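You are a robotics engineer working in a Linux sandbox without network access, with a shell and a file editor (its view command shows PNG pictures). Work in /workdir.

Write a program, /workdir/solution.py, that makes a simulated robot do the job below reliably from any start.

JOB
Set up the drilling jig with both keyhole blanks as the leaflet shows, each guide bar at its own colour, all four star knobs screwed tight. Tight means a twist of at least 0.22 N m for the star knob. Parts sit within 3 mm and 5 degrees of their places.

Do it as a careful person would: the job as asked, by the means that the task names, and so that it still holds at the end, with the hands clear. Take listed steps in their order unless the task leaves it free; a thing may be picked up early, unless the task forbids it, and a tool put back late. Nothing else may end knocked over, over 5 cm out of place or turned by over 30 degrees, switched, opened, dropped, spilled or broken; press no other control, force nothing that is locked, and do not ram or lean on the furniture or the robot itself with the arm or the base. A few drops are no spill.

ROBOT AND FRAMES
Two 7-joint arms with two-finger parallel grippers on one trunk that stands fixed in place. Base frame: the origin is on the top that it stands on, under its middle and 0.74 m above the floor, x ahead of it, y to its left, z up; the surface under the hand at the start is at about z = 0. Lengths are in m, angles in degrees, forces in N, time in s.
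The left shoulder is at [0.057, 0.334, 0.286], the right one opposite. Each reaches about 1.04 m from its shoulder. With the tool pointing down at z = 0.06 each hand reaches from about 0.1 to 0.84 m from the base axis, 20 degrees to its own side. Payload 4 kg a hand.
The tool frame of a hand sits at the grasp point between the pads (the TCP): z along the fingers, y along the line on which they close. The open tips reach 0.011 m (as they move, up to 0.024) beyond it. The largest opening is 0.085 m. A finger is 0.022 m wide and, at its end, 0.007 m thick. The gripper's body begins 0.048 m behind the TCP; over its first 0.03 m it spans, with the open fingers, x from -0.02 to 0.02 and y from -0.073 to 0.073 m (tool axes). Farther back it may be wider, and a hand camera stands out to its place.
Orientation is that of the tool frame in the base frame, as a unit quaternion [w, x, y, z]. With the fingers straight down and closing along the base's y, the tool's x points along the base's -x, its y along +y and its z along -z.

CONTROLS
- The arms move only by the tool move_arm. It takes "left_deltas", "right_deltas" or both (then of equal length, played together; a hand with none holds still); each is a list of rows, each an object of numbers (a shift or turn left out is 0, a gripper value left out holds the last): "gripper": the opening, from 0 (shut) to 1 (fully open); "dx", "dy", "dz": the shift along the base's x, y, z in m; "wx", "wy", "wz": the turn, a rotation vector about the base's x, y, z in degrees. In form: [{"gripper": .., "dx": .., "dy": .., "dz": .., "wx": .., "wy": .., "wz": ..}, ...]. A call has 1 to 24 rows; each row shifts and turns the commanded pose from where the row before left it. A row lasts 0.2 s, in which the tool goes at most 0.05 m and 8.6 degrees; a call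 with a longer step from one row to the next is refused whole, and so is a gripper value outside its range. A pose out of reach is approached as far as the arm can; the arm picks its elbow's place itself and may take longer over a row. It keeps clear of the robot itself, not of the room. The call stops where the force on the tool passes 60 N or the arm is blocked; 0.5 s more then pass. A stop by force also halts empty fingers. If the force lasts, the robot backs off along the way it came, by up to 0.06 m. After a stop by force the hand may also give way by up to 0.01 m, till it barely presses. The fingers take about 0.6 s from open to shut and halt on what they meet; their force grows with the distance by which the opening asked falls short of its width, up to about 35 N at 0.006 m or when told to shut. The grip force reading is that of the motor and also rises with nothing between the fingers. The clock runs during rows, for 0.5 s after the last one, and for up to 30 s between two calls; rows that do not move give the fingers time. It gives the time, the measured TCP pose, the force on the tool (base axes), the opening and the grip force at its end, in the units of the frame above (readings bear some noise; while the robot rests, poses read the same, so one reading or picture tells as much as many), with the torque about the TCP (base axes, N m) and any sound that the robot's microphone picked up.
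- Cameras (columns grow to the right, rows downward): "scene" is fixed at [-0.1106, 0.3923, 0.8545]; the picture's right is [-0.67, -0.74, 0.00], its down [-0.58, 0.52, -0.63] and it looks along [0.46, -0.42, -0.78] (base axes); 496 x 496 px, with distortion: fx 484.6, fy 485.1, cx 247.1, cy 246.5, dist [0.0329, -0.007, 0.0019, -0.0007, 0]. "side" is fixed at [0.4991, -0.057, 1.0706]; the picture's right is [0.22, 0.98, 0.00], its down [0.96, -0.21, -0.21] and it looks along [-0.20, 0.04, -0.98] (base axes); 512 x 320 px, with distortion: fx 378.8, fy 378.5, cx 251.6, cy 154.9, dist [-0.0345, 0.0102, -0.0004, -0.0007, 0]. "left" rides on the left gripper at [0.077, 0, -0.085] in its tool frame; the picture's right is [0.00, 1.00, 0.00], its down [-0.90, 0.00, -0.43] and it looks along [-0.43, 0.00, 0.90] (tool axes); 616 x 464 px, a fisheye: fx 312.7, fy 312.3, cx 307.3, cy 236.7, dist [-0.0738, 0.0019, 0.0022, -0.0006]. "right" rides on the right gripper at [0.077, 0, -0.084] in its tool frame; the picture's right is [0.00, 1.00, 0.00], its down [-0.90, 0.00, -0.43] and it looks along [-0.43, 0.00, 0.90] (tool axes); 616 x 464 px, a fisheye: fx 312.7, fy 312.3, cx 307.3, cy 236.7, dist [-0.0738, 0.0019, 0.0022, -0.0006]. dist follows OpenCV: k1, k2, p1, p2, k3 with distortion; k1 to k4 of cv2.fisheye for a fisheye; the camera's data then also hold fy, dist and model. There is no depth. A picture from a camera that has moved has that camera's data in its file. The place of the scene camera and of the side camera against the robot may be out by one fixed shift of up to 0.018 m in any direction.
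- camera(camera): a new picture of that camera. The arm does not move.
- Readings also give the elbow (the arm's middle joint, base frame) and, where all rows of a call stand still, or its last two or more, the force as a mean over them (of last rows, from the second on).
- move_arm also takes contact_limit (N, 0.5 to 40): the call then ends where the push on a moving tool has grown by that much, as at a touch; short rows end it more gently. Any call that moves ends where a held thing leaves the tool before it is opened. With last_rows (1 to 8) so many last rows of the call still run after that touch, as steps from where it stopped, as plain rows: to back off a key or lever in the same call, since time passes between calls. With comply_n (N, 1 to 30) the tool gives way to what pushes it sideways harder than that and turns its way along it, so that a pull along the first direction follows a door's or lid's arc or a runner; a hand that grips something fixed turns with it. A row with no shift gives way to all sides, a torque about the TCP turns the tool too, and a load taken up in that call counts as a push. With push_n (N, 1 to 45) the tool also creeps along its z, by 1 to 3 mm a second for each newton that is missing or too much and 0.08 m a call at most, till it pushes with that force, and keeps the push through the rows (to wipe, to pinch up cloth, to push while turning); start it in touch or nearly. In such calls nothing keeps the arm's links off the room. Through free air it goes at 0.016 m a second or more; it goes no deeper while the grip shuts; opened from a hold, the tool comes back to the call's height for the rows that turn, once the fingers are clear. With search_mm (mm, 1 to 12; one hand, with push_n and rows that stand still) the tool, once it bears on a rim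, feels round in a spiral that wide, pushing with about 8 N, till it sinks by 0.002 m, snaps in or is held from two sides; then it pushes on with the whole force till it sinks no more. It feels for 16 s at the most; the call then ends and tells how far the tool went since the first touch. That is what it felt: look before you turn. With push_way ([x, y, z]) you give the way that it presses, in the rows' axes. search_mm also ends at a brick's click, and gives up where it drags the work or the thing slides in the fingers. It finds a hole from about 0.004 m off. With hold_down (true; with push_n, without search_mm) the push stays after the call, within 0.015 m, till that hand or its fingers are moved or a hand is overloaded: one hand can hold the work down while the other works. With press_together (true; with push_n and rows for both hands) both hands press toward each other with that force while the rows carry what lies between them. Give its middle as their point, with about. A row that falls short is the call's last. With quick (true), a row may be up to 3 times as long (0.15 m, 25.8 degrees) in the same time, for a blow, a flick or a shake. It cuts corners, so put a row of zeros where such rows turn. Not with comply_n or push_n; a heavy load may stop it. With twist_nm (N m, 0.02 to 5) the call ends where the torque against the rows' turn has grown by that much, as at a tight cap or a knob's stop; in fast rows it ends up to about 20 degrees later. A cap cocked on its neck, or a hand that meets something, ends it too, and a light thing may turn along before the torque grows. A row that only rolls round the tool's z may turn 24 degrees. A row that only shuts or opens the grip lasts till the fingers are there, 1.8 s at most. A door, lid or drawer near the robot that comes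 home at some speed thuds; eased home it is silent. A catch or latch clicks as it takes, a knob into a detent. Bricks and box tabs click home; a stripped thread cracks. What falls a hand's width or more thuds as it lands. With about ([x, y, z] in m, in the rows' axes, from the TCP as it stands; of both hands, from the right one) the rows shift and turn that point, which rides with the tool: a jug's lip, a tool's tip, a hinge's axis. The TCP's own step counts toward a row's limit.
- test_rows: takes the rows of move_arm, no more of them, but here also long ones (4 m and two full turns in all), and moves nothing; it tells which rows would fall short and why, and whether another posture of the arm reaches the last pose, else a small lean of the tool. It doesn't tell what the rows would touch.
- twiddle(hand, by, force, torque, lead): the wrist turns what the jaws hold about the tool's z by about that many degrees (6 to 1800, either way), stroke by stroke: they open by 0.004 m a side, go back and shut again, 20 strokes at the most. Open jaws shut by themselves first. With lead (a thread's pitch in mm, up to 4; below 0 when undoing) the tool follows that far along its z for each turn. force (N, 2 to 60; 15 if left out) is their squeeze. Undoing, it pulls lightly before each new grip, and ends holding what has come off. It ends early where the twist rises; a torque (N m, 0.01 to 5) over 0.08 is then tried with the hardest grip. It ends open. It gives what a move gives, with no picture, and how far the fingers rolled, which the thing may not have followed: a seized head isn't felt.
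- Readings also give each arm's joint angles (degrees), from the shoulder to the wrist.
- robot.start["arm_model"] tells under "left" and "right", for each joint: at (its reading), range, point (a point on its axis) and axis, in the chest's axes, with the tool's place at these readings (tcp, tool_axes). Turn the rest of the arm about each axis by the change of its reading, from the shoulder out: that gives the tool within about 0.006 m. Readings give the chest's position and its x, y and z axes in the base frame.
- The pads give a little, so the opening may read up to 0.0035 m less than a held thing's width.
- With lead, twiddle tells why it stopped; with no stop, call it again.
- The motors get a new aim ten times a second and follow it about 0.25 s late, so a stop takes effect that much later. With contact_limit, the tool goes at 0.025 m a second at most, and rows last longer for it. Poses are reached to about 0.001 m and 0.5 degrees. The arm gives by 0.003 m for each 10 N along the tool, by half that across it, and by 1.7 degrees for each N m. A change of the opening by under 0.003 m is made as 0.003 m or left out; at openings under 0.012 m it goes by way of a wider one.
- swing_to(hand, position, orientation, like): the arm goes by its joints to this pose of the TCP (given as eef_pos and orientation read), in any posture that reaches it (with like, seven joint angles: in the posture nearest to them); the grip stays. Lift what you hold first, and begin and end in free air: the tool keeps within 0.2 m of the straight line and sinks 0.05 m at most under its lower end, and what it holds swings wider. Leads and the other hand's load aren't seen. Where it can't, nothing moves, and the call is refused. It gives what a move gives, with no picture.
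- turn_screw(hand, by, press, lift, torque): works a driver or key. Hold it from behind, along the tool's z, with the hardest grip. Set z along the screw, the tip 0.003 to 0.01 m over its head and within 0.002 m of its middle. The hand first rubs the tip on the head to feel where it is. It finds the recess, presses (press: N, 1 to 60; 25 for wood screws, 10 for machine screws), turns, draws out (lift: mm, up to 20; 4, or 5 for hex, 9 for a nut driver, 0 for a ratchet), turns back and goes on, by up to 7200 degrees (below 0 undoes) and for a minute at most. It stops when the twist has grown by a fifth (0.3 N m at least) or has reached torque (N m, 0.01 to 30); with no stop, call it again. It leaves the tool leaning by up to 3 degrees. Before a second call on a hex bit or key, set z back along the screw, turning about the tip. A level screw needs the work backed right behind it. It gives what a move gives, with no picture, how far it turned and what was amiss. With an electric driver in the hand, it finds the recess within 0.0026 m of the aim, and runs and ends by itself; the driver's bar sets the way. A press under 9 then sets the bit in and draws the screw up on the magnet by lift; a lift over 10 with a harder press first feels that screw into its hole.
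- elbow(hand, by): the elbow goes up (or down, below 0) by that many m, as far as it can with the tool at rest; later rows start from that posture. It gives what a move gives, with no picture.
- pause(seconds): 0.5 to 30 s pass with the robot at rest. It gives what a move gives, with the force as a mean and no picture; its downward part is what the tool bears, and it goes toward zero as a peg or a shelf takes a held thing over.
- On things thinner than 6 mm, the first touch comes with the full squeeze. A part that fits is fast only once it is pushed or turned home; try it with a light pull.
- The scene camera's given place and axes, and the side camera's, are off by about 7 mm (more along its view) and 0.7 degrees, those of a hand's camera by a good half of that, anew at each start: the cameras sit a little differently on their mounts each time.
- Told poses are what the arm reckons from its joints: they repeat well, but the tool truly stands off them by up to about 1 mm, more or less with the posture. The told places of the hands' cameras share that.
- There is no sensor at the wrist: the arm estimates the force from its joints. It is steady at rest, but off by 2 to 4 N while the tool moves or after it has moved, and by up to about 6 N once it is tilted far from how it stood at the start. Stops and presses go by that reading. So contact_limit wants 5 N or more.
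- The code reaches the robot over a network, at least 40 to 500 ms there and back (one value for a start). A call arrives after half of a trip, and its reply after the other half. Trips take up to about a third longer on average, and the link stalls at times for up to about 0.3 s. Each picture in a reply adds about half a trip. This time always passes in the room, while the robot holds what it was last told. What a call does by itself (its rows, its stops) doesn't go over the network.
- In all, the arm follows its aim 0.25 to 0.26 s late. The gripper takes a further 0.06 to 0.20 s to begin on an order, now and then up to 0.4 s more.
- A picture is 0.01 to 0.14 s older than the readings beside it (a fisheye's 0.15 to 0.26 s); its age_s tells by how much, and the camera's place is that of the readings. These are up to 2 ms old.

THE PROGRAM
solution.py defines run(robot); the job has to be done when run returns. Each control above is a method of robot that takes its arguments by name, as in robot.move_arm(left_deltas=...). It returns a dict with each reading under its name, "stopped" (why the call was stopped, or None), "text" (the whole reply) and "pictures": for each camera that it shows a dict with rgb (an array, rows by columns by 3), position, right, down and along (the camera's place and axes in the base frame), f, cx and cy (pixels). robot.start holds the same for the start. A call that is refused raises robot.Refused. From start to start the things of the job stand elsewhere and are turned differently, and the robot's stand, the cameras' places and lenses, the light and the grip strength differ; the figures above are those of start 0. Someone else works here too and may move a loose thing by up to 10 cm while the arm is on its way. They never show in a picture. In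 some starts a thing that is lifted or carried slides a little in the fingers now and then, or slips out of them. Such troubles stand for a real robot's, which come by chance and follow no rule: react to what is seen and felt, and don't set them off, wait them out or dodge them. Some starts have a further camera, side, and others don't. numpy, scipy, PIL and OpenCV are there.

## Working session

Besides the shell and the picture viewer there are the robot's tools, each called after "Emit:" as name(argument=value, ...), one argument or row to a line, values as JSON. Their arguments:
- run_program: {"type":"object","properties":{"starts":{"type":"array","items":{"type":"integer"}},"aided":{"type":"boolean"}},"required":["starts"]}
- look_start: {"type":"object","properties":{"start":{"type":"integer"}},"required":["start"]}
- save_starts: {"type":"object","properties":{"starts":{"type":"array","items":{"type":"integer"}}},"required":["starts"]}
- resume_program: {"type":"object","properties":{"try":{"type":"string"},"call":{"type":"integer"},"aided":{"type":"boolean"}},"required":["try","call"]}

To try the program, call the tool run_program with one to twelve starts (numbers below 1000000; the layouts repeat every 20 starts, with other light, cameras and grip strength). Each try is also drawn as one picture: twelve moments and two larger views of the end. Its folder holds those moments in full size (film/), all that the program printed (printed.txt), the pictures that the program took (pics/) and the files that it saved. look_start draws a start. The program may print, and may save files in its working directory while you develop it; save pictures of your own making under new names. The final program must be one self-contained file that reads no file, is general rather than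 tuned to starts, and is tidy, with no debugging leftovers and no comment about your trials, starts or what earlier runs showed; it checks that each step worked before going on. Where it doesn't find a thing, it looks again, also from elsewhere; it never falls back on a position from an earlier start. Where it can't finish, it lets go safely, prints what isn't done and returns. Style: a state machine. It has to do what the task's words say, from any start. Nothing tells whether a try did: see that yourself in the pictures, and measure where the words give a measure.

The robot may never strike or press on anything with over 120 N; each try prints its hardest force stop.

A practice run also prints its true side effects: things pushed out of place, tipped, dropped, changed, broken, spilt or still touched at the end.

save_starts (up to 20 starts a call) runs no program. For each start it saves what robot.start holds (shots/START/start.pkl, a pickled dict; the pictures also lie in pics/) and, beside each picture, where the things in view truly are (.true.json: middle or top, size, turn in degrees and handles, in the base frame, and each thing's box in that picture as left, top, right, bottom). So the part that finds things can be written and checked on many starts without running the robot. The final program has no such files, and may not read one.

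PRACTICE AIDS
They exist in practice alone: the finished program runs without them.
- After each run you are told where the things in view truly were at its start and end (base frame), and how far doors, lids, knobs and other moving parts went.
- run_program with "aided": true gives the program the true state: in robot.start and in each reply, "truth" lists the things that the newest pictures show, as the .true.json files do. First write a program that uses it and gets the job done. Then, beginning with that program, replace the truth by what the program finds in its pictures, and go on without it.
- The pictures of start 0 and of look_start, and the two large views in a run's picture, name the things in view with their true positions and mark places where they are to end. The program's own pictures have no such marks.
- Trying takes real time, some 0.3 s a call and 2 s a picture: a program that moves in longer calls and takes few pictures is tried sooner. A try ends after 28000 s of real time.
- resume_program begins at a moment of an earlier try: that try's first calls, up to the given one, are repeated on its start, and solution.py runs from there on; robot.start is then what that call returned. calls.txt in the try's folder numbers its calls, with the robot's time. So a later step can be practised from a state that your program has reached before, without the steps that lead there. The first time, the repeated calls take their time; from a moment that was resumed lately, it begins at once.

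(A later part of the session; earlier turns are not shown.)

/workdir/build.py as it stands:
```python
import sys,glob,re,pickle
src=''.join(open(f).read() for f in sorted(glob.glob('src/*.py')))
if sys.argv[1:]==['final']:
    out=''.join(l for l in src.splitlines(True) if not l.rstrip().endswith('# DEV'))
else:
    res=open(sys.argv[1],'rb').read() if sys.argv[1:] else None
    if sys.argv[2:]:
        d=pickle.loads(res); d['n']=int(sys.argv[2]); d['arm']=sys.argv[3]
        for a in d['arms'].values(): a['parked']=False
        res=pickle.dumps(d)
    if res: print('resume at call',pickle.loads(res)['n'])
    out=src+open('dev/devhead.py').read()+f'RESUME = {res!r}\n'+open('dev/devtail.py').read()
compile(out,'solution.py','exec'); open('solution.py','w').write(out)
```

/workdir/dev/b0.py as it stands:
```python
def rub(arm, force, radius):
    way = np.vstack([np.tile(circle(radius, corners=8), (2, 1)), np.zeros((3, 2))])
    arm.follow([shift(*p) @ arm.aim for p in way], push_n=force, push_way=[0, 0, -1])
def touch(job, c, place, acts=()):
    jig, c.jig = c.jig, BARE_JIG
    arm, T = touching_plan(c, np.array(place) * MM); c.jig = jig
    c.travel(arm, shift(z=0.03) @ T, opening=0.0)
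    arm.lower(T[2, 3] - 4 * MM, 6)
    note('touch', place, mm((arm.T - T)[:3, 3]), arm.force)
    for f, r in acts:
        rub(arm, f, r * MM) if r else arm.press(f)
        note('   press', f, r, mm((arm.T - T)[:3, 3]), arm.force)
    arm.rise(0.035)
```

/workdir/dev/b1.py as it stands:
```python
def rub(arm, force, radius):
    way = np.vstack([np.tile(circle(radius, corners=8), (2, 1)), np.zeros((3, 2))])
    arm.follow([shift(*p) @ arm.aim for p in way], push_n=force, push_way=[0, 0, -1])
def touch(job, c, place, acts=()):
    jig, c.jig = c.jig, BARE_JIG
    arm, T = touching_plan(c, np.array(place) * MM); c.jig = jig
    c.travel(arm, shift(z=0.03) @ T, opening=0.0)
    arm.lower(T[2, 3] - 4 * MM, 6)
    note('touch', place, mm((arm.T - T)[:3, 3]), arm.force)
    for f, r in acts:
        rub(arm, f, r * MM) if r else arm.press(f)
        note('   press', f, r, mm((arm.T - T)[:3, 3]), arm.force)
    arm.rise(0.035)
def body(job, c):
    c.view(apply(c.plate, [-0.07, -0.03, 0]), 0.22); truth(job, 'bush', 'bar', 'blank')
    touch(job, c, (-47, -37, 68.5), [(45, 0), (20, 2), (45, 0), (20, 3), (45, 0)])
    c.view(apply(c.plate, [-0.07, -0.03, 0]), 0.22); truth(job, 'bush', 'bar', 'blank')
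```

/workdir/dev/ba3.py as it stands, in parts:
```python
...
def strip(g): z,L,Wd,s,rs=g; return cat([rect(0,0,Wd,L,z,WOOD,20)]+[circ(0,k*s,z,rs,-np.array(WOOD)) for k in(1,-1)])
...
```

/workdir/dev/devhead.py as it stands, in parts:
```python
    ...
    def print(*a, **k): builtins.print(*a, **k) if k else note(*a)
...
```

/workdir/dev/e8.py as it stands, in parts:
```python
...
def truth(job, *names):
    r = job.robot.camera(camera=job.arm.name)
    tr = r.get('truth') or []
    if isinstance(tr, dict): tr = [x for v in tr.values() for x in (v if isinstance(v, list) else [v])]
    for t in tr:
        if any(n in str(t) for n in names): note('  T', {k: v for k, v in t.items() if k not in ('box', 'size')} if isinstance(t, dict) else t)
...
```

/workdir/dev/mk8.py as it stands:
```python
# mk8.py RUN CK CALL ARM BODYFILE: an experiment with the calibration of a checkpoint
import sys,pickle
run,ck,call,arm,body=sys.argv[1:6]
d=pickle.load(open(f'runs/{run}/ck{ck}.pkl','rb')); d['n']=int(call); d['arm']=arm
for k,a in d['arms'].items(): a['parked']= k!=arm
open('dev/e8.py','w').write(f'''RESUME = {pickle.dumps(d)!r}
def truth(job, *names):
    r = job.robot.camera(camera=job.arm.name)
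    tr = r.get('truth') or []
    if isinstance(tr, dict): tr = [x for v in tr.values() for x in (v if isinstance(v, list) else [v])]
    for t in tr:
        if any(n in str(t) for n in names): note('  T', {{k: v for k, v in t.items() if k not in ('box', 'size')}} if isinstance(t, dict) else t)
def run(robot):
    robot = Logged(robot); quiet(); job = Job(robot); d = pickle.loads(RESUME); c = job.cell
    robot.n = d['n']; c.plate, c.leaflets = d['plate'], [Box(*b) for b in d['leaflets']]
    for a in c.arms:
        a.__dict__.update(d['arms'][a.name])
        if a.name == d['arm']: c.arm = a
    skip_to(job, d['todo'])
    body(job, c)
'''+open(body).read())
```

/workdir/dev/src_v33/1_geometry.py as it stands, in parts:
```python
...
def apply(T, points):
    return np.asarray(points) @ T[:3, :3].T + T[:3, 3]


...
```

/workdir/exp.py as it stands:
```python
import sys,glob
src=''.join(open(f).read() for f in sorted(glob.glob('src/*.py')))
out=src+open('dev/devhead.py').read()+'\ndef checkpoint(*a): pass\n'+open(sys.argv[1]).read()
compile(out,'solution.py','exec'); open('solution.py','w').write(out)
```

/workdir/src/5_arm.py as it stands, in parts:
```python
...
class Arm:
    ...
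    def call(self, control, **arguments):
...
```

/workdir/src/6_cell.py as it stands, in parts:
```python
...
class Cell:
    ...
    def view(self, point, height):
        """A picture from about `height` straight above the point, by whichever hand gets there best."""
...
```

```bash
cd /workdir; python3 - <<'E'
import glob,re,collections
n=0
for f in sorted(glob.glob('runs/0[1-3]*/notes.txt')):
    t=open(f).read()
    for m in re.finditer(r"== (\d+) ([a-z ]+?) call.*?(?=\n==|\Z)",t,re.S):
        s=m.group(0)
        for d in re.finditer(r"\n([A-Z_]+): [^\n]*(held thing left|has left the fingers)[^\n]*\n   recover call (\d+) at \[(.*?)\][^\n]*\n([^\n]*)",s):
            if 'bar' in m.group(2) or 'blank' in m.group(2) or 'strip' in m.group(2): print(f[5:-10],m.group(2),d.group(1),d.group(4),'|',d.group(5).strip()[:75])
            else: n+=1
print(n)
E
grep -n "def spot(" -B2 -A32 src/4_finding.py; grep -n "^def measure(" -A8 src/4_finding.py
```

```text
019_start30 red guide bar PICK 402.2 -208.1 73.8 | the red guide bar has left the fingers
021_start23 keyhole blank SEAT 309.3 61.4 77.7 | no keyhole blank is known of; looking over the table again
024_start63 red guide bar PICK 396.5 -142.7 87.6 | red guide bar [394.4 -164.7 -0.4][-0.0 -0.0 -0.1] 0.99 202
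029_start94 red guide bar LINE_UP 394.1 -135.2 135.1 | red guide bar [395.3 -163.1 -0.5][0.0 -0.0 -6.4] 1.00 202
038_start133 blue guide bar PICK 347.6 -149.5 87.3 | blue guide bar [351.2 -171.3 -0.1][-0.0 -0.0 -4.8] 0.88 202
038_start133 blue guide bar PICK 348.7 -193.6 86.9 | blue guide bar [347.7 -170.6 -0.2][-0.0 0.0 166.5] 0.89 202
20
68-
69-
70:def spot(kind, picture, grid, screens, least, aloft):
71-    """Scores and rough poses of the things of a kind, best first; `aloft` ones may lie on top of other things."""
72-    outline, z, period = SMALL_MARKS.get(kind, (kind.outline, kind.height, kind.period))
73-    levels, hits = [RACK_TOP * MM * (kind is BLANK)], []
74-    if aloft and kind in RIMS:
75-        z = z + np.minimum(grid.heights(screens), HIGHEST_REST)
76-    elif aloft:
77-        levels = np.arange(0, HIGHEST_REST, RACK_TOP * MM)
78-    for level in levels:
79-        share, seen = grid.lay(picture, level + z, kind.colour, blockers=screens)
80-        layers = [(signed(share, seen), [outline], [widened(outline, 7)])]
81-        peaks = grid.peaks(*grid.match(layers, np.arange(0, period or DEG, 4 * DEG)), least,
82-                           max(0.012, 0.9 * np.ptp(outline, axis=0).min() * MM))
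83-        hits += [(score, shift(z=level) @ T) for score, T in peaks]
84-    return sorted(hits, key=lambda hit: -hit[0])
85-
86-
87-def likeness(kind, pictures, T, shifts=np.zeros((1, 3))):
88-    return np.mean([picture.likeness(kind, T, shifts) for picture in pictures], axis=0)
89-
90-
91-def settle(kind, pictures, T):
92-    """Move a small part from T until it fits the pictures best; its height and tilt change only where several ask for it."""
93-    shifts = Grid((0, 0), 5 * MM, 0.6 * MM).points(0.0).reshape(-1, 3)
94-    T = shift(*shifts[likeness(kind, pictures, T, shifts).argmax()]) @ T
95-    middle, hinge = shift(*middle_of(kind, T)), np.cross(UP, T[:3, 2])
96-
97-    def moved(step):
98-        x, y, spin, z, tip = step * MM / [1, 1, kind.height / 2, 1, kind.height / 2]
99-        return shift(x, y, z) @ middle @ turn(z=spin) @ turn(*tip * hinge) @ inverse(middle) @ T
100-
101-    def gain(step):
102-        return likeness(kind, pictures, moved(step))[0] - np.minimum(0.025 * np.abs(step[3:]), 0.08).sum()
144:def measure(kind, picture, T, within, blockers=()):
145-    """The exact pose of a large thing that rests at most about `within` from T."""
146-    reach = round(np.clip(within * picture.focal[0] / np.linalg.norm(T[:3, 3] - picture.eye), 4, 9))
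147-    return picture.fit(kind.edges, T, [within, within, 0.6 * MM, 0.002, 0.002, 0.1], (reach, 4, 2, 2), blockers)
148-
149-
150-def measure_askew(kind, picture, T, blockers):
151-    """The same for one whose height and tilt aren't known; so much freedom counts against the fit."""
152-    spread = [6 * MM, 6 * MM, 8 * MM, 0.1, 0.1 if kind is BLANK else 0.01, 0.1]
```

```bash
cd /workdir; python3 build.py
```

```text
(no output)
```

Emit:
run_program(
  starts=[146,152,156,148,153,158,159,141,144,147,151,145],
)

```text
start 146: the program ran to its end; ended at 3465 s after 1077 calls; force stops 0; side effects: none; picture: runs/039_start146/film.png
truly, at the start (base frame, m): locating pin middle [0.405, 0.105, 0.028], turned -135.0 degrees; locating pin middle [0.38, 0.08, 0.028], turned -135.0 degrees; locating pin middle [0.354, 0.054, 0.028], turned -135.0 degrees; locating pin middle [0.431, 0.08, 0.028], turned -135.0 degrees; locating pin middle [0.405, 0.054, 0.028], turned -135.0 degrees; locating pin middle [0.38, 0.029, 0.028], turned -135.0 degrees; backing strip middle [-0.052, 0.198, 0.005], turned -164.0 degrees; keyhole blank middle [0.342, 0.271, 0.023], turned -135.0 degrees; blue guide bar middle [0.052, -0.094, 0.014], turned -137.0 degrees; drill bush middle [0.387, 0.161, 0.011], turned -12.0 degrees; drill bush middle [0.181, -0.165, 0.011], turned 158.0 degrees; backing strip middle [-0.014, 0.098, 0.005], turned -137.0 degrees; keyhole blank middle [0.429, 0.358, 0.023], turned 45.0 degrees; red guide bar middle [0.11, -0.115, 0.014], turned -142.0 degrees; drill bush middle [0.496, 0.119, 0.011], turned -71.0 degrees; drill bush middle [0.351, 0.018, 0.011], turned 152.0 degrees
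truly, at the end (base frame, m): locating pin middle [0.197, 0.206, 0.028], turned -106.0 degrees; locating pin middle [0.165, 0.175, 0.028], turned -105.0 degrees; locating pin middle [0.266, 0.073, 0.028], turned -150.0 degrees; locating pin middle [0.306, 0.114, 0.028], turned -150.0 degrees; locating pin middle [0.134, 0.142, 0.028], turned 162.0 degrees; locating pin middle [0.225, 0.033, 0.028], turned -150.0 degrees; backing strip middle [0.247, 0.091, 0.023], turned 45.0 degrees; keyhole blank middle [0.217, 0.123, 0.033], turned -136.0 degrees; blue guide bar middle [0.181, 0.158, 0.042], turned -135.0 degrees; drill bush middle [0.216, 0.059, 0.058], turned -43.0 degrees; drill bush middle [0.155, 0.132, 0.058], turned 76.0 degrees; backing strip middle [0.182, 0.158, 0.023], turned -135.0 degrees; keyhole blank middle [0.216, 0.124, 0.042], turned -135.0 degrees; red guide bar middle [0.248, 0.092, 0.042], turned -135.0 degrees; drill bush middle [0.208, 0.185, 0.058], turned -45.0 degrees; drill bush middle [0.28, 0.124, 0.058], turned 89.0 degrees
left 0 cpu 777

start 152: the program ran to its end; ended at 2229 s after 735 calls; force stops 0; side effects: none; picture: runs/039_start152/film.png
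truly, at the start (base frame, m): locating pin middle [0.412, 0.061, 0.028], turned -90.0 degrees; locating pin middle [0.412, 0.025, 0.028], turned -90.0 degrees; locating pin middle [0.412, -0.011, 0.028], turned -90.0 degrees; locating pin middle [0.448, 0.061, 0.028], turned -90.0 degrees; locating pin middle [0.448, 0.025, 0.028], turned -90.0 degrees; locating pin middle [0.448, -0.011, 0.028], turned -90.0 degrees; backing strip middle [0.415, -0.331, 0.005], turned -80.0 degrees; keyhole blank middle [0.25, 0.133, 0.023], turned -90.0 degrees; blue guide bar middle [0.293, -0.3, 0.014], turned -87.0 degrees; drill bush middle [0.376, 0.023, 0.011], turned 126.0 degrees; drill bush middle [0.191, -0.268, 0.011], turned 29.0 degrees; backing strip middle [0.097, -0.096, 0.005], turned 97.0 degrees; keyhole blank middle [0.25, 0.257, 0.023], turned 90.0 degrees; red guide bar middle [0.339, -0.301, 0.014], turned -92.0 degrees; drill bush middle [0.383, -0.022, 0.011], turned 60.0 degrees; drill bush middle [0.375, 0.127, 0.011], turned -64.0 degrees
truly, at the end (base frame, m): locating pin middle [0.192, -0.06, 0.028], turned -75.0 degrees; locating pin middle [0.336, -0.06, 0.028], turned -90.0 degrees; locating pin middle [0.336, -0.003, 0.028], turned -90.0 degrees; locating pin middle [0.336, -0.117, 0.028], turned -76.0 degrees; locating pin middle [0.194, -0.015, 0.028], turned -60.0 degrees; locating pin middle [0.194, -0.105, 0.028], turned -75.0 degrees; backing strip middle [0.217, -0.06, 0.023], turned -90.0 degrees; keyhole blank middle [0.266, -0.061, 0.033], turned -90.0 degrees; blue guide bar middle [0.218, -0.06, 0.042], turned -90.0 degrees; drill bush middle [0.312, -0.106, 0.058], turned 111.0 degrees; drill bush middle [0.217, -0.024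, 0.058], turned 36.0 degrees; backing strip middle [0.311, -0.061, 0.023], turned 90.0 degrees; keyhole blank middle [0.265, -0.06, 0.042], turned -90.0 degrees; red guide bar middle [0.312, -0.06, 0.042], turned -90.0 degrees; drill bush middle [0.312, -0.015, 0.058], turned 55.0 degrees; drill bush middle [0.218, -0.098, 0.058], turned -105.0 degrees
left 0 cpu 355

start 156: the program ran to its end; ended at 2122 s after 730 calls; force stops 0; side effects: none; picture: runs/039_start156/film.png
truly, at the start (base frame, m): locating pin middle [0.412, 0.161, 0.028], turned -90.0 degrees; locating pin middle [0.412, 0.125, 0.028], turned -90.0 degrees; locating pin middle [0.412, 0.089, 0.028], turned -90.0 degrees; locating pin middle [0.448, 0.161, 0.028], turned -90.0 degrees; locating pin middle [0.448, 0.125, 0.028], turned -90.0 degrees; locating pin middle [0.448, 0.089, 0.028], turned -90.0 degrees; backing strip middle [0.112, -0.175, 0.005], turned 140.0 degrees; keyhole blank middle [0.25, 0.233, 0.023], turned -90.0 degrees; blue guide bar middle [0.28, -0.223, 0.014], turned -86.0 degrees; drill bush middle [0.428, -0.082, 0.011], turned -9.0 degrees; drill bush middle [0.378, 0.119, 0.011], turned 126.0 degrees; backing strip middle [0.232, -0.2, 0.005], turned -90.0 degrees; keyhole blank middle [0.25, 0.357, 0.023], turned 90.0 degrees; red guide bar middle [0.343, -0.198, 0.014], turned -83.0 degrees; drill bush middle [0.368, 0.173, 0.011], turned -118.0 degrees; drill bush middle [0.441, 0.04, 0.011], turned -34.0 degrees
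truly, at the end (base frame, m): locating pin middle [0.194, -0.004, 0.028], turned -165.0 degrees; locating pin middle [0.192, 0.04, 0.028], turned -120.0 degrees; locating pin middle [0.336, -0.018, 0.028], turned -104.0 degrees; locating pin middle [0.336, 0.097, 0.028], turned -105.0 degrees; locating pin middle [0.336, 0.04, 0.028], turned -105.0 degrees; locating pin middle [0.194, 0.085, 0.028], turned -104.0 degrees; backing strip middle [0.217, 0.041, 0.023], turned 90.0 degrees; keyhole blank middle [0.265, 0.04, 0.033], turned -90.0 degrees; blue guide bar middle [0.217, 0.039, 0.042], turned -90.0 degrees; drill bush middle [0.217, 0.002, 0.058], turned -32.0 degrees; drill bush middle [0.312, 0.085, 0.058], turned 111.0 degrees; backing strip middle [0.312, 0.039, 0.023], turned -90.0 degrees; keyhole blank middle [0.266, 0.04, 0.042], turned -90.0 degrees; red guide bar middle [0.312, 0.04, 0.042], turned -90.0 degrees; drill bush middle [0.312, -0.005, 0.058], turned -141.0 degrees; drill bush middle [0.217, 0.077, 0.058], turned -58.0 degrees
left 0 cpu 376

start 148: the program did not end by itself; ended at 672 s after 315 calls; force stops 0; side effects: none; picture: runs/039_start148/film.png
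truly, at the start (base frame, m): locating pin middle [0.462, 0.511, 0.028], turned -90.0 degrees; locating pin middle [0.462, 0.475, 0.028], turned -90.0 degrees; locating pin middle [0.462, 0.439, 0.028], turned -90.0 degrees; locating pin middle [0.498, 0.511, 0.028], turned -90.0 degrees; locating pin middle [0.498, 0.475, 0.028], turned -90.0 degrees; locating pin middle [0.498, 0.439, 0.028], turned -90.0 degrees; backing strip middle [0.086, 0.162, 0.005], turned 66.0 degrees; keyhole blank middle [0.3, 0.583, 0.023], turned -90.0 degrees; blue guide bar middle [0.337, 0.135, 0.014], turned -93.0 degrees; drill bush middle [0.159, 0.32, 0.011], turned 3.0 degrees; drill bush middle [0.179, 0.275, 0.011], turned 31.0 degrees; backing strip middle [0.272, 0.162, 0.005], turned -87.0 degrees; keyhole blank middle [0.3, 0.707, 0.023], turned 90.0 degrees; red guide bar middle [0.386, 0.163, 0.014], turned -93.0 degrees; drill bush middle [0.572, 0.061, 0.011], turned 174.0 degrees; drill bush middle [0.423, 0.372, 0.011], turned -22.0 degrees
truly, at the end (base frame, m): locating pin middle [0.244, 0.346, 0.028], turned -106.0 degrees; locating pin middle [0.244, 0.434, 0.028], turned 60.0 degrees; locating pin middle [0.386, 0.333, 0.028], turned -106.0 degrees; locating pin middle [0.386, 0.447, 0.028], turned -91.0 degrees; locating pin middle [0.386, 0.39, 0.028], turned -105.0 degrees; locating pin middle [0.243, 0.39, 0.028], turned -120.0 degrees; backing strip middle [0.362, 0.389, 0.023], turned 90.0 degrees; keyhole blank middle [0.3, 0.583, 0.023], turned -90.0 degrees; blue guide bar middle [0.337, 0.135, 0.014], turned -93.0 degrees; drill bush middle [0.159, 0.32, 0.011], turned 3.0 degrees; drill bush middle [0.179, 0.275, 0.011], turned 31.0 degrees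; backing strip middle [0.267, 0.39, 0.023], turned -90.0 degrees; keyhole blank middle [0.3, 0.707, 0.023], turned 90.0 degrees; red guide bar middle [0.386, 0.163, 0.014], turned -93.0 degrees; drill bush middle [0.572, 0.061, 0.011], turned 174.0 degrees; drill bush middle [0.423, 0.372, 0.011], turned -22.0 degrees

start 153: the program ran to its end; ended at 2102 s after 727 calls; force stops 0; side effects: none; picture: runs/039_start153/film.png
truly, at the start (base frame, m): locating pin middle [0.462, 0.211, 0.028], turned -90.0 degrees; locating pin middle [0.462, 0.175, 0.028], turned -90.0 degrees; locating pin middle [0.462, 0.139, 0.028], turned -90.0 degrees; locating pin middle [0.498, 0.211, 0.028], turned -90.0 degrees; locating pin middle [0.498, 0.175, 0.028], turned -90.0 degrees; locating pin middle [0.498, 0.139, 0.028], turned -90.0 degrees; backing strip middle [0.17, -0.174, 0.005], turned -138.0 degrees; keyhole blank middle [0.3, 0.283, 0.023], turned -90.0 degrees; blue guide bar middle [0.335, -0.142, 0.014], turned -92.0 degrees; drill bush middle [0.171, 0.134, 0.011], turned 43.0 degrees; drill bush middle [0.431, 0.134, 0.011], turned 137.0 degrees; backing strip middle [0.287, -0.135, 0.005], turned -91.0 degrees; keyhole blank middle [0.3, 0.407, 0.023], turned 90.0 degrees; red guide bar middle [0.382, -0.151, 0.014], turned -90.0 degrees; drill bush middle [0.488, 0.329, 0.011], turned 100.0 degrees; drill bush middle [0.456, 0.08, 0.011], turned -137.0 degrees
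truly, at the end (base frame, m): locating pin middle [0.242, 0.09, 0.028], turned -120.0 degrees; locating pin middle [0.244, 0.135, 0.028], turned -121.0 degrees; locating pin middle [0.386, 0.09, 0.028], turned -105.0 degrees; locating pin middle [0.386, 0.147, 0.028], turned -30.0 degrees; locating pin middle [0.386, 0.033, 0.028], turned -120.0 degrees; locating pin middle [0.244, 0.046, 0.028], turned -90.0 degrees; backing strip middle [0.268, 0.09, 0.023], turned -90.0 degrees; keyhole blank middle [0.315, 0.09, 0.033], turned -90.0 degrees; blue guide bar middle [0.268, 0.091, 0.042], turned -90.0 degrees; drill bush middle [0.362, 0.046, 0.058], turned 5.0 degrees; drill bush middle [0.361, 0.136, 0.058], turned 135.0 degrees; backing strip middle [0.362, 0.091, 0.023], turned -90.0 degrees; keyhole blank middle [0.316, 0.091, 0.042], turned -90.0 degrees; red guide bar middle [0.361, 0.091, 0.042], turned -90.0 degrees; drill bush middle [0.267, 0.054, 0.058], turned 47.0 degrees; drill bush middle [0.267, 0.128, 0.058], turned -120.0 degrees
left 0 cpu 366

start 158: the program ran to its end; ended at 2893 s after 786 calls; force stops 0; side effects: none; picture: runs/039_start158/film.png
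truly, at the start (base frame, m): locating pin middle [0.462, 0.011, 0.028], turned -90.0 degrees; locating pin middle [0.462, -0.025, 0.028], turned -90.0 degrees; locating pin middle [0.462, -0.061, 0.028], turned -90.0 degrees; locating pin middle [0.498, 0.011, 0.028], turned -90.0 degrees; locating pin middle [0.498, -0.025, 0.028], turned -90.0 degrees; locating pin middle [0.498, -0.061, 0.028], turned -90.0 degrees; backing strip middle [0.166, -0.204, 0.005], turned 97.0 degrees; keyhole blank middle [0.3, 0.083, 0.023], turned -90.0 degrees; blue guide bar middle [0.342, -0.374, 0.014], turned -88.0 degrees; drill bush middle [0.424, -0.172, 0.011], turned 46.0 degrees; drill bush middle [0.518, -0.281, 0.011], turned 147.0 degrees; backing strip middle [0.207, -0.408, 0.005], turned 157.0 degrees; keyhole blank middle [0.3, 0.207, 0.023], turned 90.0 degrees; red guide bar middle [0.404, -0.365, 0.014], turned -81.0 degrees; drill bush middle [0.455, -0.26, 0.011], turned -102.0 degrees; drill bush middle [0.606, -0.371, 0.011], turned -42.0 degrees
truly, at the end (base frame, m): locating pin middle [0.242, -0.11, 0.028], turned -74.0 degrees; locating pin middle [0.244, -0.155, 0.028], turned -95.0 degrees; locating pin middle [0.244, -0.065, 0.028], turned -75.0 degrees; locating pin middle [0.386, -0.053, 0.028], turned -90.0 degrees; locating pin middle [0.386, -0.11, 0.028], turned -91.0 degrees; locating pin middle [0.386, -0.167, 0.028], turned -75.0 degrees; backing strip middle [0.362, -0.11, 0.023], turned 90.0 degrees; keyhole blank middle [0.316, -0.11, 0.033], turned -90.0 degrees; blue guide bar middle [0.268, -0.11, 0.042], turned -90.0 degrees; drill bush middle [0.362, -0.065, 0.058], turned 62.0 degrees; drill bush middle [0.268, -0.072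, 0.058], turned -166.0 degrees; backing strip middle [0.268, -0.109, 0.023], turned -90.0 degrees; keyhole blank middle [0.316, -0.109, 0.042], turned -90.0 degrees; red guide bar middle [0.362, -0.11, 0.042], turned -90.0 degrees; drill bush middle [0.362, -0.155, 0.058], turned -74.0 degrees; drill bush middle [0.268, -0.146, 0.058], turned 14.0 degrees
left 0 cpu 400

start 159: the program ran to its end; ended at 3006 s after 830 calls; force stops 0; side effects: none; picture: runs/039_start159/film.png
truly, at the start (base frame, m): locating pin middle [0.462, 0.111, 0.028], turned -90.0 degrees; locating pin middle [0.462, 0.075, 0.028], turned -90.0 degrees; locating pin middle [0.462, 0.039, 0.028], turned -90.0 degrees; locating pin middle [0.498, 0.111, 0.028], turned -90.0 degrees; locating pin middle [0.498, 0.075, 0.028], turned -90.0 degrees; locating pin middle [0.498, 0.039, 0.028], turned -90.0 degrees; backing strip middle [0.062, -0.168, 0.005], turned -47.0 degrees; keyhole blank middle [0.3, 0.183, 0.023], turned -90.0 degrees; blue guide bar middle [0.339, -0.281, 0.014], turned -89.0 degrees; drill bush middle [0.515, -0.205, 0.011], turned -23.0 degrees; drill bush middle [0.258, -0.233, 0.011], turned -10.0 degrees; backing strip middle [0.184, -0.169, 0.005], turned -88.0 degrees; keyhole blank middle [0.3, 0.307, 0.023], turned 90.0 degrees; red guide bar middle [0.39, -0.284, 0.014], turned -86.0 degrees; drill bush middle [0.474, 0.174, 0.011], turned -56.0 degrees; drill bush middle [0.182, 0.003, 0.011], turned -150.0 degrees
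truly, at the end (base frame, m): locating pin middle [0.244, 0.034, 0.028], turned -75.0 degrees; locating pin middle [0.244, -0.055, 0.028], turned -90.0 degrees; locating pin middle [0.242, -0.01, 0.028], turned -75.0 degrees; locating pin middle [0.386, 0.047, 0.028], turned -120.0 degrees; locating pin middle [0.386, -0.01, 0.028], turned -90.0 degrees; locating pin middle [0.386, -0.068, 0.028], turned -75.0 degrees; backing strip middle [0.267, -0.009, 0.023], turned -90.0 degrees; keyhole blank middle [0.316, -0.011, 0.033], turned -90.0 degrees; blue guide bar middle [0.266, -0.009, 0.042], turned -90.0 degrees; drill bush middle [0.266, -0.046, 0.058], turned -41.0 degrees; drill bush middle [0.362, -0.056, 0.058], turned 5.0 degrees; backing strip middle [0.362, -0.01, 0.023], turned -90.0 degrees; keyhole blank middle [0.317, -0.011, 0.042], turned -90.0 degrees; red guide bar middle [0.361, -0.011, 0.042], turned -90.0 degrees; drill bush middle [0.267, 0.027, 0.058], turned -96.0 degrees; drill bush middle [0.362, 0.035, 0.058], turned -172.0 degrees
left 0 cpu 448

start 141: the program ran to its end; ended at 2354 s after 757 calls; force stops 0; side effects: none; picture: runs/039_start141/film.png
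truly, at the start (base frame, m): locating pin middle [0.412, 0.161, 0.028], turned -90.0 degrees; locating pin middle [0.412, 0.125, 0.028], turned -90.0 degrees; locating pin middle [0.412, 0.089, 0.028], turned -90.0 degrees; locating pin middle [0.448, 0.161, 0.028], turned -90.0 degrees; locating pin middle [0.448, 0.125, 0.028], turned -90.0 degrees; locating pin middle [0.448, 0.089, 0.028], turned -90.0 degrees; backing strip middle [0.167, -0.192, 0.005], turned -87.0 degrees; keyhole blank middle [0.25, 0.233, 0.023], turned -90.0 degrees; blue guide bar middle [0.29, -0.184, 0.014], turned -83.0 degrees; drill bush middle [0.374, 0.081, 0.011], turned 103.0 degrees; drill bush middle [0.132, -0.003, 0.011], turned -56.0 degrees; backing strip middle [0.226, -0.225, 0.005], turned -87.0 degrees; keyhole blank middle [0.25, 0.357, 0.023], turned 90.0 degrees; red guide bar middle [0.346, -0.213, 0.014], turned -89.0 degrees; drill bush middle [0.38, 0.131, 0.011], turned 118.0 degrees; drill bush middle [0.416, 0.321, 0.011], turned 169.0 degrees
truly, at the end (base frame, m): locating pin middle [0.336, -0.017, 0.028], turned -120.0 degrees; locating pin middle [0.336, 0.04, 0.028], turned -104.0 degrees; locating pin middle [0.336, 0.097, 0.028], turned -104.0 degrees; locating pin middle [0.194, -0.005, 0.028], turned -164.0 degrees; locating pin middle [0.192, 0.04, 0.028], turned -135.0 degrees; locating pin middle [0.194, 0.085, 0.028], turned -105.0 degrees; backing strip middle [0.217, 0.04, 0.023], turned -90.0 degrees; keyhole blank middle [0.266, 0.041, 0.033], turned -90.0 degrees; blue guide bar middle [0.217, 0.04, 0.042], turned -90.0 degrees; drill bush middle [0.312, -0.005, 0.058], turned 103.0 degrees; drill bush middle [0.217, 0.077, 0.058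], turned -62.0 degrees; backing strip middle [0.312, 0.04, 0.023], turned -90.0 degrees; keyhole blank middle [0.266, 0.04, 0.042], turned -90.0 degrees; red guide bar middle [0.312, 0.04, 0.042], turned -90.0 degrees; drill bush middle [0.312, 0.085, 0.058], turned 127.0 degrees; drill bush middle [0.218, 0.002, 0.058], turned 101.0 degrees
left 0 cpu 402

start 144: the program ran to its end; ended at 2542 s after 825 calls; force stops 0; side effects: none; picture: runs/039_start144/film.png
truly, at the start (base frame, m): locating pin middle [0.412, 0.111, 0.028], turned -90.0 degrees; locating pin middle [0.412, 0.075, 0.028], turned -90.0 degrees; locating pin middle [0.412, 0.039, 0.028], turned -90.0 degrees; locating pin middle [0.448, 0.111, 0.028], turned -90.0 degrees; locating pin middle [0.448, 0.075, 0.028], turned -90.0 degrees; locating pin middle [0.448, 0.039, 0.028], turned -90.0 degrees; backing strip middle [0.02, -0.233, 0.005], turned 177.0 degrees; keyhole blank middle [0.25, 0.183, 0.023], turned -90.0 degrees; blue guide bar middle [0.282, -0.233, 0.014], turned -91.0 degrees; drill bush middle [0.459, 0.211, 0.011], turned 148.0 degrees; drill bush middle [0.124, -0.143, 0.011], turned -24.0 degrees; backing strip middle [0.16, -0.28, 0.005], turned -96.0 degrees; keyhole blank middle [0.25, 0.307, 0.023], turned 90.0 degrees; red guide bar middle [0.373, -0.369, 0.014], turned -68.0 degrees; drill bush middle [0.427, 0.166, 0.011], turned 105.0 degrees; drill bush middle [0.451, 0.004, 0.011], turned -113.0 degrees
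truly, at the end (base frame, m): locating pin middle [0.194, 0.035, 0.028], turned -77.0 degrees; locating pin middle [0.194, -0.055, 0.028], turned -73.0 degrees; locating pin middle [0.192, -0.01, 0.028], turned -75.0 degrees; locating pin middle [0.336, 0.048, 0.028], turned -62.0 degrees; locating pin middle [0.336, -0.01, 0.028], turned -91.0 degrees; locating pin middle [0.336, -0.067, 0.028], turned -90.0 degrees; backing strip middle [0.218, -0.009, 0.023], turned -90.0 degrees; keyhole blank middle [0.265, -0.01, 0.033], turned -90.0 degrees; blue guide bar middle [0.218, -0.01, 0.042], turned -90.0 degrees; drill bush middle [0.218, -0.047, 0.058], turned 90.0 degrees; drill bush middle [0.312, -0.056, 0.058], turned 13.0 degrees; backing strip middle [0.312, -0.009, 0.023], turned -90.0 degrees; keyhole blank middle [0.266, -0.009, 0.042], turned -89.0 degrees; red guide bar middle [0.312, -0.011, 0.042], turned -90.0 degrees; drill bush middle [0.218, 0.027, 0.058], turned 67.0 degrees; drill bush middle [0.312, 0.034, 0.058], turned -127.0 degrees
left 0 cpu 337

start 147: the program ran to its end; ended at 991 s after 505 calls; force stops 0; side effects: none; picture: runs/039_start147/film.png
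truly, at the start (base frame, m): locating pin middle [0.462, 0.011, 0.028], turned -90.0 degrees; locating pin middle [0.462, -0.025, 0.028], turned -90.0 degrees; locating pin middle [0.462, -0.061, 0.028], turned -90.0 degrees; locating pin middle [0.498, 0.011, 0.028], turned -90.0 degrees; locating pin middle [0.498, -0.025, 0.028], turned -90.0 degrees; locating pin middle [0.498, -0.061, 0.028], turned -90.0 degrees; backing strip middle [0.071, -0.231, 0.005], turned -179.0 degrees; keyhole blank middle [0.3, 0.083, 0.023], turned -90.0 degrees; blue guide bar middle [0.333, -0.345, 0.014], turned -91.0 degrees; drill bush middle [0.409, 0.054, 0.011], turned -124.0 degrees; drill bush middle [0.379, -0.462, 0.011], turned -28.0 degrees; backing strip middle [0.238, -0.384, 0.005], turned -72.0 degrees; keyhole blank middle [0.3, 0.207, 0.023], turned 90.0 degrees; red guide bar middle [0.391, -0.331, 0.014], turned -90.0 degrees; drill bush middle [0.514, -0.252, 0.008], turned -1.0 degrees; drill bush middle [0.177, -0.089, 0.011], turned 72.0 degrees
truly, at the end (base frame, m): locating pin middle [0.242, -0.11, 0.028], turned -74.0 degrees; locating pin middle [0.244, -0.155, 0.028], turned -60.0 degrees; locating pin middle [0.386, -0.167, 0.028], turned -76.0 degrees; locating pin middle [0.386, -0.053, 0.028], turned -90.0 degrees; locating pin middle [0.386, -0.11, 0.028], turned -91.0 degrees; backing strip middle [0.361, -0.109, 0.023], turned 91.0 degrees; keyhole blank middle [0.315, -0.11, 0.033], turned -90.0 degrees; blue guide bar middle [0.333, -0.345, 0.014], turned -91.0 degrees; drill bush middle [0.409, 0.054, 0.011], turned -124.0 degrees; drill bush middle [0.379, -0.462, 0.011], turned -28.0 degrees; backing strip middle [0.268,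 -0.111, 0.023], turned -90.0 degrees; keyhole blank middle [0.315, -0.11, 0.042], turned -90.0 degrees; red guide bar middle [0.362, -0.109, 0.045], turned -90.0 degrees; drill bush middle [0.514, -0.252, 0.008], turned -1.0 degrees; drill bush middle [0.177, -0.089, 0.011], turned 72.0 degrees; star knob middle [0.458, 0.061, 0.015], turned 118.0 degrees
left 10 cpu 201

start 151: the program did not end by itself; ended at 209 s after 80 calls; force stops 0; side effects: none; picture: runs/039_start151/film.png
truly, at the start (base frame, m): locating pin middle [0.462, 0.111, 0.028], turned -90.0 degrees; locating pin middle [0.462, 0.075, 0.028], turned -90.0 degrees; locating pin middle [0.462, 0.039, 0.028], turned -90.0 degrees; locating pin middle [0.498, 0.111, 0.028], turned -90.0 degrees; locating pin middle [0.498, 0.075, 0.028], turned -90.0 degrees; locating pin middle [0.498, 0.039, 0.028], turned -90.0 degrees; backing strip middle [0.175, -0.31, 0.005], turned -86.0 degrees; keyhole blank middle [0.3, 0.183, 0.023], turned -90.0 degrees; blue guide bar middle [0.34, -0.29, 0.014], turned -82.0 degrees; drill bush middle [0.419, 0.236, 0.011], turned 105.0 degrees; drill bush middle [0.425, -0.034, 0.011], turned 14.0 degrees; backing strip middle [0.275, -0.283, 0.005], turned -86.0 degrees; keyhole blank middle [0.3, 0.307, 0.023], turned 90.0 degrees; red guide bar middle [0.407, -0.253, 0.014], turned -89.0 degrees; drill bush middle [0.167, -0.178, 0.011], turned 111.0 degrees; drill bush middle [0.558, -0.227, 0.011], turned 152.0 degrees
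truly, at the end (base frame, m): locating pin middle [0.462, 0.111, 0.028], turned -90.0 degrees; locating pin middle [0.462, 0.075, 0.028], turned -90.0 degrees; locating pin middle [0.462, 0.039, 0.028], turned -90.0 degrees; locating pin middle [0.498, 0.111, 0.028], turned -90.0 degrees; locating pin middle [0.498, 0.075, 0.028], turned -90.0 degrees; locating pin middle [0.498, 0.039, 0.028], turned -90.0 degrees; backing strip middle [0.175, -0.31, 0.005], turned -86.0 degrees; keyhole blank middle [0.3, 0.183, 0.023], turned -90.0 degrees; blue guide bar middle [0.34, -0.29, 0.014], turned -82.0 degrees; drill bush middle [0.419, 0.236, 0.011], turned 105.0 degrees; drill bush middle [0.425, -0.034, 0.011], turned 14.0 degrees; backing strip middle [0.275, -0.283, 0.005], turned -86.0 degrees; keyhole blank middle [0.3, 0.307, 0.023], turned 90.0 degrees; red guide bar middle [0.407, -0.253, 0.014], turned -89.0 degrees; drill bush middle [0.167, -0.178, 0.011], turned 111.0 degrees; drill bush middle [0.558, -0.227, 0.011], turned 152.0 degrees

start 145: the program ran to its end; ended at 2590 s after 823 calls; force stops 0; side effects: none; picture: runs/039_start145/film.png
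truly, at the start (base frame, m): locating pin middle [0.462, 0.211, 0.028], turned -90.0 degrees; locating pin middle [0.462, 0.175, 0.028], turned -90.0 degrees; locating pin middle [0.462, 0.139, 0.028], turned -90.0 degrees; locating pin middle [0.498, 0.211, 0.028], turned -90.0 degrees; locating pin middle [0.498, 0.175, 0.028], turned -90.0 degrees; locating pin middle [0.498, 0.139, 0.028], turned -90.0 degrees; backing strip middle [0.157, -0.179, 0.005], turned -25.0 degrees; keyhole blank middle [0.3, 0.283, 0.023], turned -90.0 degrees; blue guide bar middle [0.34, -0.17, 0.014], turned -95.0 degrees; drill bush middle [0.44, -0.192, 0.011], turned -49.0 degrees; drill bush middle [0.138, -0.004, 0.011], turned 140.0 degrees; backing strip middle [0.282, -0.15, 0.005], turned -90.0 degrees; keyhole blank middle [0.3, 0.407, 0.023], turned 90.0 degrees; red guide bar middle [0.396, -0.161, 0.014], turned -91.0 degrees; drill bush middle [0.44, 0.349, 0.011], turned 31.0 degrees; drill bush middle [0.424, 0.191, 0.011], turned 49.0 degrees
truly, at the end (base frame, m): locating pin middle [0.242, 0.09, 0.028], turned -119.0 degrees; locating pin middle [0.386, 0.032, 0.028], turned -120.0 degrees; locating pin middle [0.386, 0.148, 0.028], turned -30.0 degrees; locating pin middle [0.386, 0.09, 0.028], turned -105.0 degrees; locating pin middle [0.244, 0.135, 0.028], turned -120.0 degrees; locating pin middle [0.244, 0.045, 0.028], turned -172.0 degrees; backing strip middle [0.267, 0.089, 0.023], turned 90.0 degrees; keyhole blank middle [0.315, 0.09, 0.033], turned -90.0 degrees; blue guide bar middle [0.267, 0.089, 0.042], turned -90.0 degrees; drill bush middle [0.267, 0.127, 0.058], turned -32.0 degrees; drill bush middle [0.362, 0.045, 0.058], turned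 179.0 degrees; backing strip middle [0.362, 0.089, 0.023], turned -90.0 degrees; keyhole blank middle [0.317, 0.089, 0.042], turned -90.0 degrees; red guide bar middle [0.362, 0.09, 0.042], turned -90.0 degrees; drill bush middle [0.268, 0.052, 0.058], turned -23.0 degrees; drill bush middle [0.362, 0.136, 0.058], turned 37.0 degrees
left 0 cpu 627
```

```bash
cd /workdir; grep -E "^[A-Z_]+:|felt" runs/039_start147/notes.txt | head -20 | cut -c1-100 | tr '\n' '|'; dev/lg 039_start147 432 447 170; cat dev/b0.py > dev/b1.py; cat >> dev/b1.py <<'E'
def body(job, c):
    for p in ([0.047, 0.0, 0], [0.13, 0.0, 0], [-0.06, 0.0, 0]):
        c.view(apply(c.plate, p), 0.24); truth(job, 'bar', 'blank', 'strip', 'pin') if p[0] == 0.047 else 0
    touch(job, c, (47, 62, 57)); touch(job, c, (47, -62, 57))
    touch(job, c, (47, 62, 57), [(10, 2.5)]); touch(job, c, (47, -62, 57), [(10, 2.5)])
    touch(job, c, (47, 0, 57))
    c.view(apply(c.plate, [0.047, 0.0, 0]), 0.25); truth(job, 'bar', 'blank')
E
python3 dev/mk8.py 039_start147 10 437 right dev/b1.py; python3 exp.py dev/e8.py
```

```text
   felt -0.1|   felt -0.0|   felt -0.0|   felt 0.1|   felt -0.0|   felt 0.1|   felt -0.1|   felt -0.0|   felt 0.2|   felt 0.1|   felt -0.1|PICK: the hand fell short|   felt 2.5|   felt 2.7|   felt 2.4|   felt 2.7|   felt 2.6|   felt 2.4|   felt 2.7|   felt 2.7|432 t=843.2 right: 1rows dz=-7.5 -> [361.0 -131.4 120.5] F [0.0 1.0 -0.8] open 0.024 
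433 t=846.7 right: 13rows dz=-50.0 contact_limit: 8 -> [361.6 -131.0 74.5] F [0.8 0.1 0.6] open 0.024 
434 t=847.9 right: 1rows g=0.34352941176470586 -> [360.8 -130.3 74.6] F [0.7 0.3 2.0] open 0.0292 
435 t=849.5 right: 5rows dz=50.0 -> [361.2 -131.2 124.7] F [1.5 1.1 1.5] open 0.0292 
437 camera right
438 t=851.8 right: 2rows dy=21.4 dz=-26.8 g=0.0 -> [360.6 -109.6 97.2] F [0.5 0.2 2.4] open 0.0 
439 t=853.7 right: 6rows dz=-20.7 contact_limit: 6 -> [360.5 -109.3 83.4] F [-0.9 -0.6 2.2] open 0.0 
440 t=858.1 right: 19rows push_n: 10 push_way: [0 0 -1] -> [361.0 -108.6 83.5] F [-0.4 0.5 8.6] open 0.0 
441 t=860.6 right: 10rows push_n: 25 push_way: [0 0 -1] -> [361.0 -108.7 83.4] F [-3.7 -2.4 24.8] open 0.0 
442 t=863.2 right: 10rows push_n: 45 push_way: [0 0 -1] -> [361.0 -108.8 83.2] F [-7.9 -6.7 46.1] open 0.0 
443 t=864.4 right: 3rows dz=25.0 -> [360.6 -109.6 89.0] F [-0.9 -0.6 -0.6] open 0.0 
444 t=865.4 right: 2rows dy=0.7 dz=17.5 wx=0.8 -> [361.6 -107.9 106.9] F [-0.4 0.7 2.1] open 0.0 
445 t=866.3 right: 1rows dx=-0.5 dy=-1.5 dz=-9.7 wx=-0.7 g=0.0 -> [360.7 -110.0 96.6] F [0.6 0.1 1.8] open 0.0 
446 t=868.0 right: 6rows dz=-20.5 contact_limit: 6 -> [360.5 -110.4 83.6] F [-1.4 0.1 4.0] open 0.0 
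447 t=872.4 right: 19rows push_n: 12 push_way: [0 0 -1] -> [361.1 -109.3 83.4] F [-1.3 0.3 11.2] open 0.0 
```

Emit:
resume_program(
  try="runs/039_start147",
  call=437,
  aided=true,
)

```text
start 147: the program ran to its end; ended at 913 s after 41 calls; force stops 0; side effects: none; picture: runs/040_start147/film.png
truly, at the start (base frame, m): locating pin middle [0.462, 0.011, 0.028], turned -90.0 degrees; locating pin middle [0.462, -0.025, 0.028], turned -90.0 degrees; locating pin middle [0.462, -0.061, 0.028], turned -90.0 degrees; locating pin middle [0.498, 0.011, 0.028], turned -90.0 degrees; locating pin middle [0.498, -0.025, 0.028], turned -90.0 degrees; locating pin middle [0.498, -0.061, 0.028], turned -90.0 degrees; backing strip middle [0.071, -0.231, 0.005], turned -179.0 degrees; keyhole blank middle [0.3, 0.083, 0.023], turned -90.0 degrees; blue guide bar middle [0.333, -0.345, 0.014], turned -91.0 degrees; drill bush middle [0.409, 0.054, 0.011], turned -124.0 degrees; drill bush middle [0.379, -0.462, 0.011], turned -28.0 degrees; backing strip middle [0.238, -0.384, 0.005], turned -72.0 degrees; keyhole blank middle [0.3, 0.207, 0.023], turned 90.0 degrees; red guide bar middle [0.391, -0.331, 0.014], turned -90.0 degrees; drill bush middle [0.514, -0.252, 0.008], turned -1.0 degrees; drill bush middle [0.177, -0.089, 0.011], turned 72.0 degrees
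truly, at the end (base frame, m): locating pin middle [0.242, -0.11, 0.028], turned -74.0 degrees; locating pin middle [0.244, -0.155, 0.028], turned -60.0 degrees; locating pin middle [0.386, -0.167, 0.028], turned -76.0 degrees; locating pin middle [0.386, -0.053, 0.028], turned -90.0 degrees; locating pin middle [0.386, -0.11, 0.028], turned -91.0 degrees; locating pin middle [0.244, -0.065, 0.028], turned -60.0 degrees; backing strip middle [0.361, -0.11, 0.023], turned 90.0 degrees; keyhole blank middle [0.315, -0.11, 0.033], turned -90.0 degrees; blue guide bar middle [0.333, -0.345, 0.014], turned -91.0 degrees; drill bush middle [0.409, 0.054, 0.011], turned -124.0 degrees; drill bush middle [0.379, -0.462, 0.011], turned -28.0 degrees; backing strip middle [0.268, -0.111, 0.023], turned -90.0 degrees; keyhole blank middle [0.315, -0.11, 0.042], turned -90.0 degrees; red guide bar middle [0.362, -0.109, 0.045], turned -90.0 degrees; drill bush middle [0.514, -0.252, 0.008], turned -1.0 degrees; drill bush middle [0.177, -0.089, 0.011], turned 72.0 degrees
```

```bash
cd /workdir; cat runs/040_start147/notes.txt | cut -c1-150; ls runs/040_start147/pics/*.png | tail -8
```

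```text
  T {'name': 'locating pin', 'centre': [0.242, -0.11, 0.028], 'yaw': -74.0, 'tilt': 1, 'foot_top_z': [0.005, 0.051]}
  T {'name': 'locating pin', 'centre': [0.244, -0.155, 0.028], 'yaw': -60.0, 'tilt': 2, 'foot_top_z': [0.005, 0.051]}
  T {'name': 'locating pin', 'centre': [0.386, -0.167, 0.028], 'yaw': -76.0, 'tilt': 2, 'foot_top_z': [0.005, 0.051]}
  T {'name': 'locating pin', 'centre': [0.386, -0.053, 0.028], 'yaw': -90.0, 'tilt': 0, 'foot_top_z': [0.005, 0.051]}
  T {'name': 'locating pin', 'centre': [0.386, -0.11, 0.028], 'yaw': -91.0, 'tilt': 1, 'foot_top_z': [0.005, 0.051]}
  T {'name': 'locating pin', 'centre': [0.244, -0.065, 0.028], 'yaw': -60.0, 'tilt': 1, 'foot_top_z': [0.005, 0.051]}
  T {'name': 'backing strip', 'centre': [0.361, -0.11, 0.023], 'yaw': 90.0, 'tilt': 0, 'foot_top_z': [0.018, 0.028]}
  T {'name': 'keyhole blank', 'centre': [0.315, -0.11, 0.033], 'yaw': -90.0, 'tilt': 0, 'foot_top_z': [0.028, 0.038]}
  T {'name': 'blue guide bar', 'centre': [0.333, -0.345, 0.014], 'yaw': -91.0, 'tilt': 0, 'foot_top_z': [0.0, 0.029]}
  T {'name': 'backing strip', 'centre': [0.268, -0.111, 0.023], 'yaw': -90.0, 'tilt': 0, 'foot_top_z': [0.018, 0.028]}
  T {'name': 'keyhole blank', 'centre': [0.315, -0.11, 0.042], 'yaw': -90.0, 'tilt': 0, 'foot_top_z': [0.038, 0.047]}
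  T {'name': 'red guide bar', 'centre': [0.362, -0.109, 0.045], 'yaw': -90.0, 'tilt': 2, 'foot_top_z': [0.028, 0.062]}
touch (47, 62, 57) [-0.0 -0.3 4.1] [ 0.2 -1.9  1.7]
touch (47, -62, 57) [0.7 0.5 1.2] [1.2 0.  2.9]
touch (47, 62, 57) [-0.0 -0.3 4.3] [-0.5  1.4  0.9]
   press 10 2.5 [0.4 -0.1 4.3] [-1.  -0.8  9.4]
touch (47, -62, 57) [0.5 -0.1 0.8] [-1.  -1.4  2.1]
   press 10 2.5 [0.8 0.1 0.8] [-1.8  0.1  8.8]
touch (47, 0, 57) [-0.8 -0.7 2.7] [-0.8  1.1  2.1]
  T {'name': 'keyhole blank', 'centre': [0.315, -0.11, 0.033], 'yaw': -90.0, 'tilt': 0, 'foot_top_z': [0.028, 0.038]}
  T {'name': 'blue guide bar', 'centre': [0.333, -0.345, 0.014], 'yaw': -91.0, 'tilt': 0, 'foot_top_z': [0.0, 0.029]}
  T {'name': 'keyhole blank', 'centre': [0.315, -0.11, 0.042], 'yaw': -90.0, 'tilt': 0, 'foot_top_z': [0.038, 0.047]}
  T {'name': 'red guide bar', 'centre': [0.362, -0.109, 0.045], 'yaw': -90.0, 'tilt': 2, 'foot_top_z': [0.028, 0.062]}
runs/040_start147/pics/486_right.png
runs/040_start147/pics/490_right.png
runs/040_start147/pics/491_right.png
runs/040_start147/pics/495_right.png
runs/040_start147/pics/499_right.png
runs/040_start147/pics/527_right.png
runs/040_start147/pics/528_right.png
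```

```bash
cd /workdir; python3 - <<'E'
import cv2,numpy as np
ims=[cv2.imread(f'runs/040_start147/pics/{n}_right.png') for n in (486,490,495,499)]
ims=[cv2.resize(np.clip(i[0:340,110:510]*1.3,0,255).astype(np.uint8),None,fx=2,fy=2,interpolation=cv2.INTER_CUBIC) for i in ims]
cv2.imwrite('/tmp/a.png',np.vstack([np.hstack(ims[:2]),np.hstack(ims[2:])]))
E
```

```text
(no output)
```

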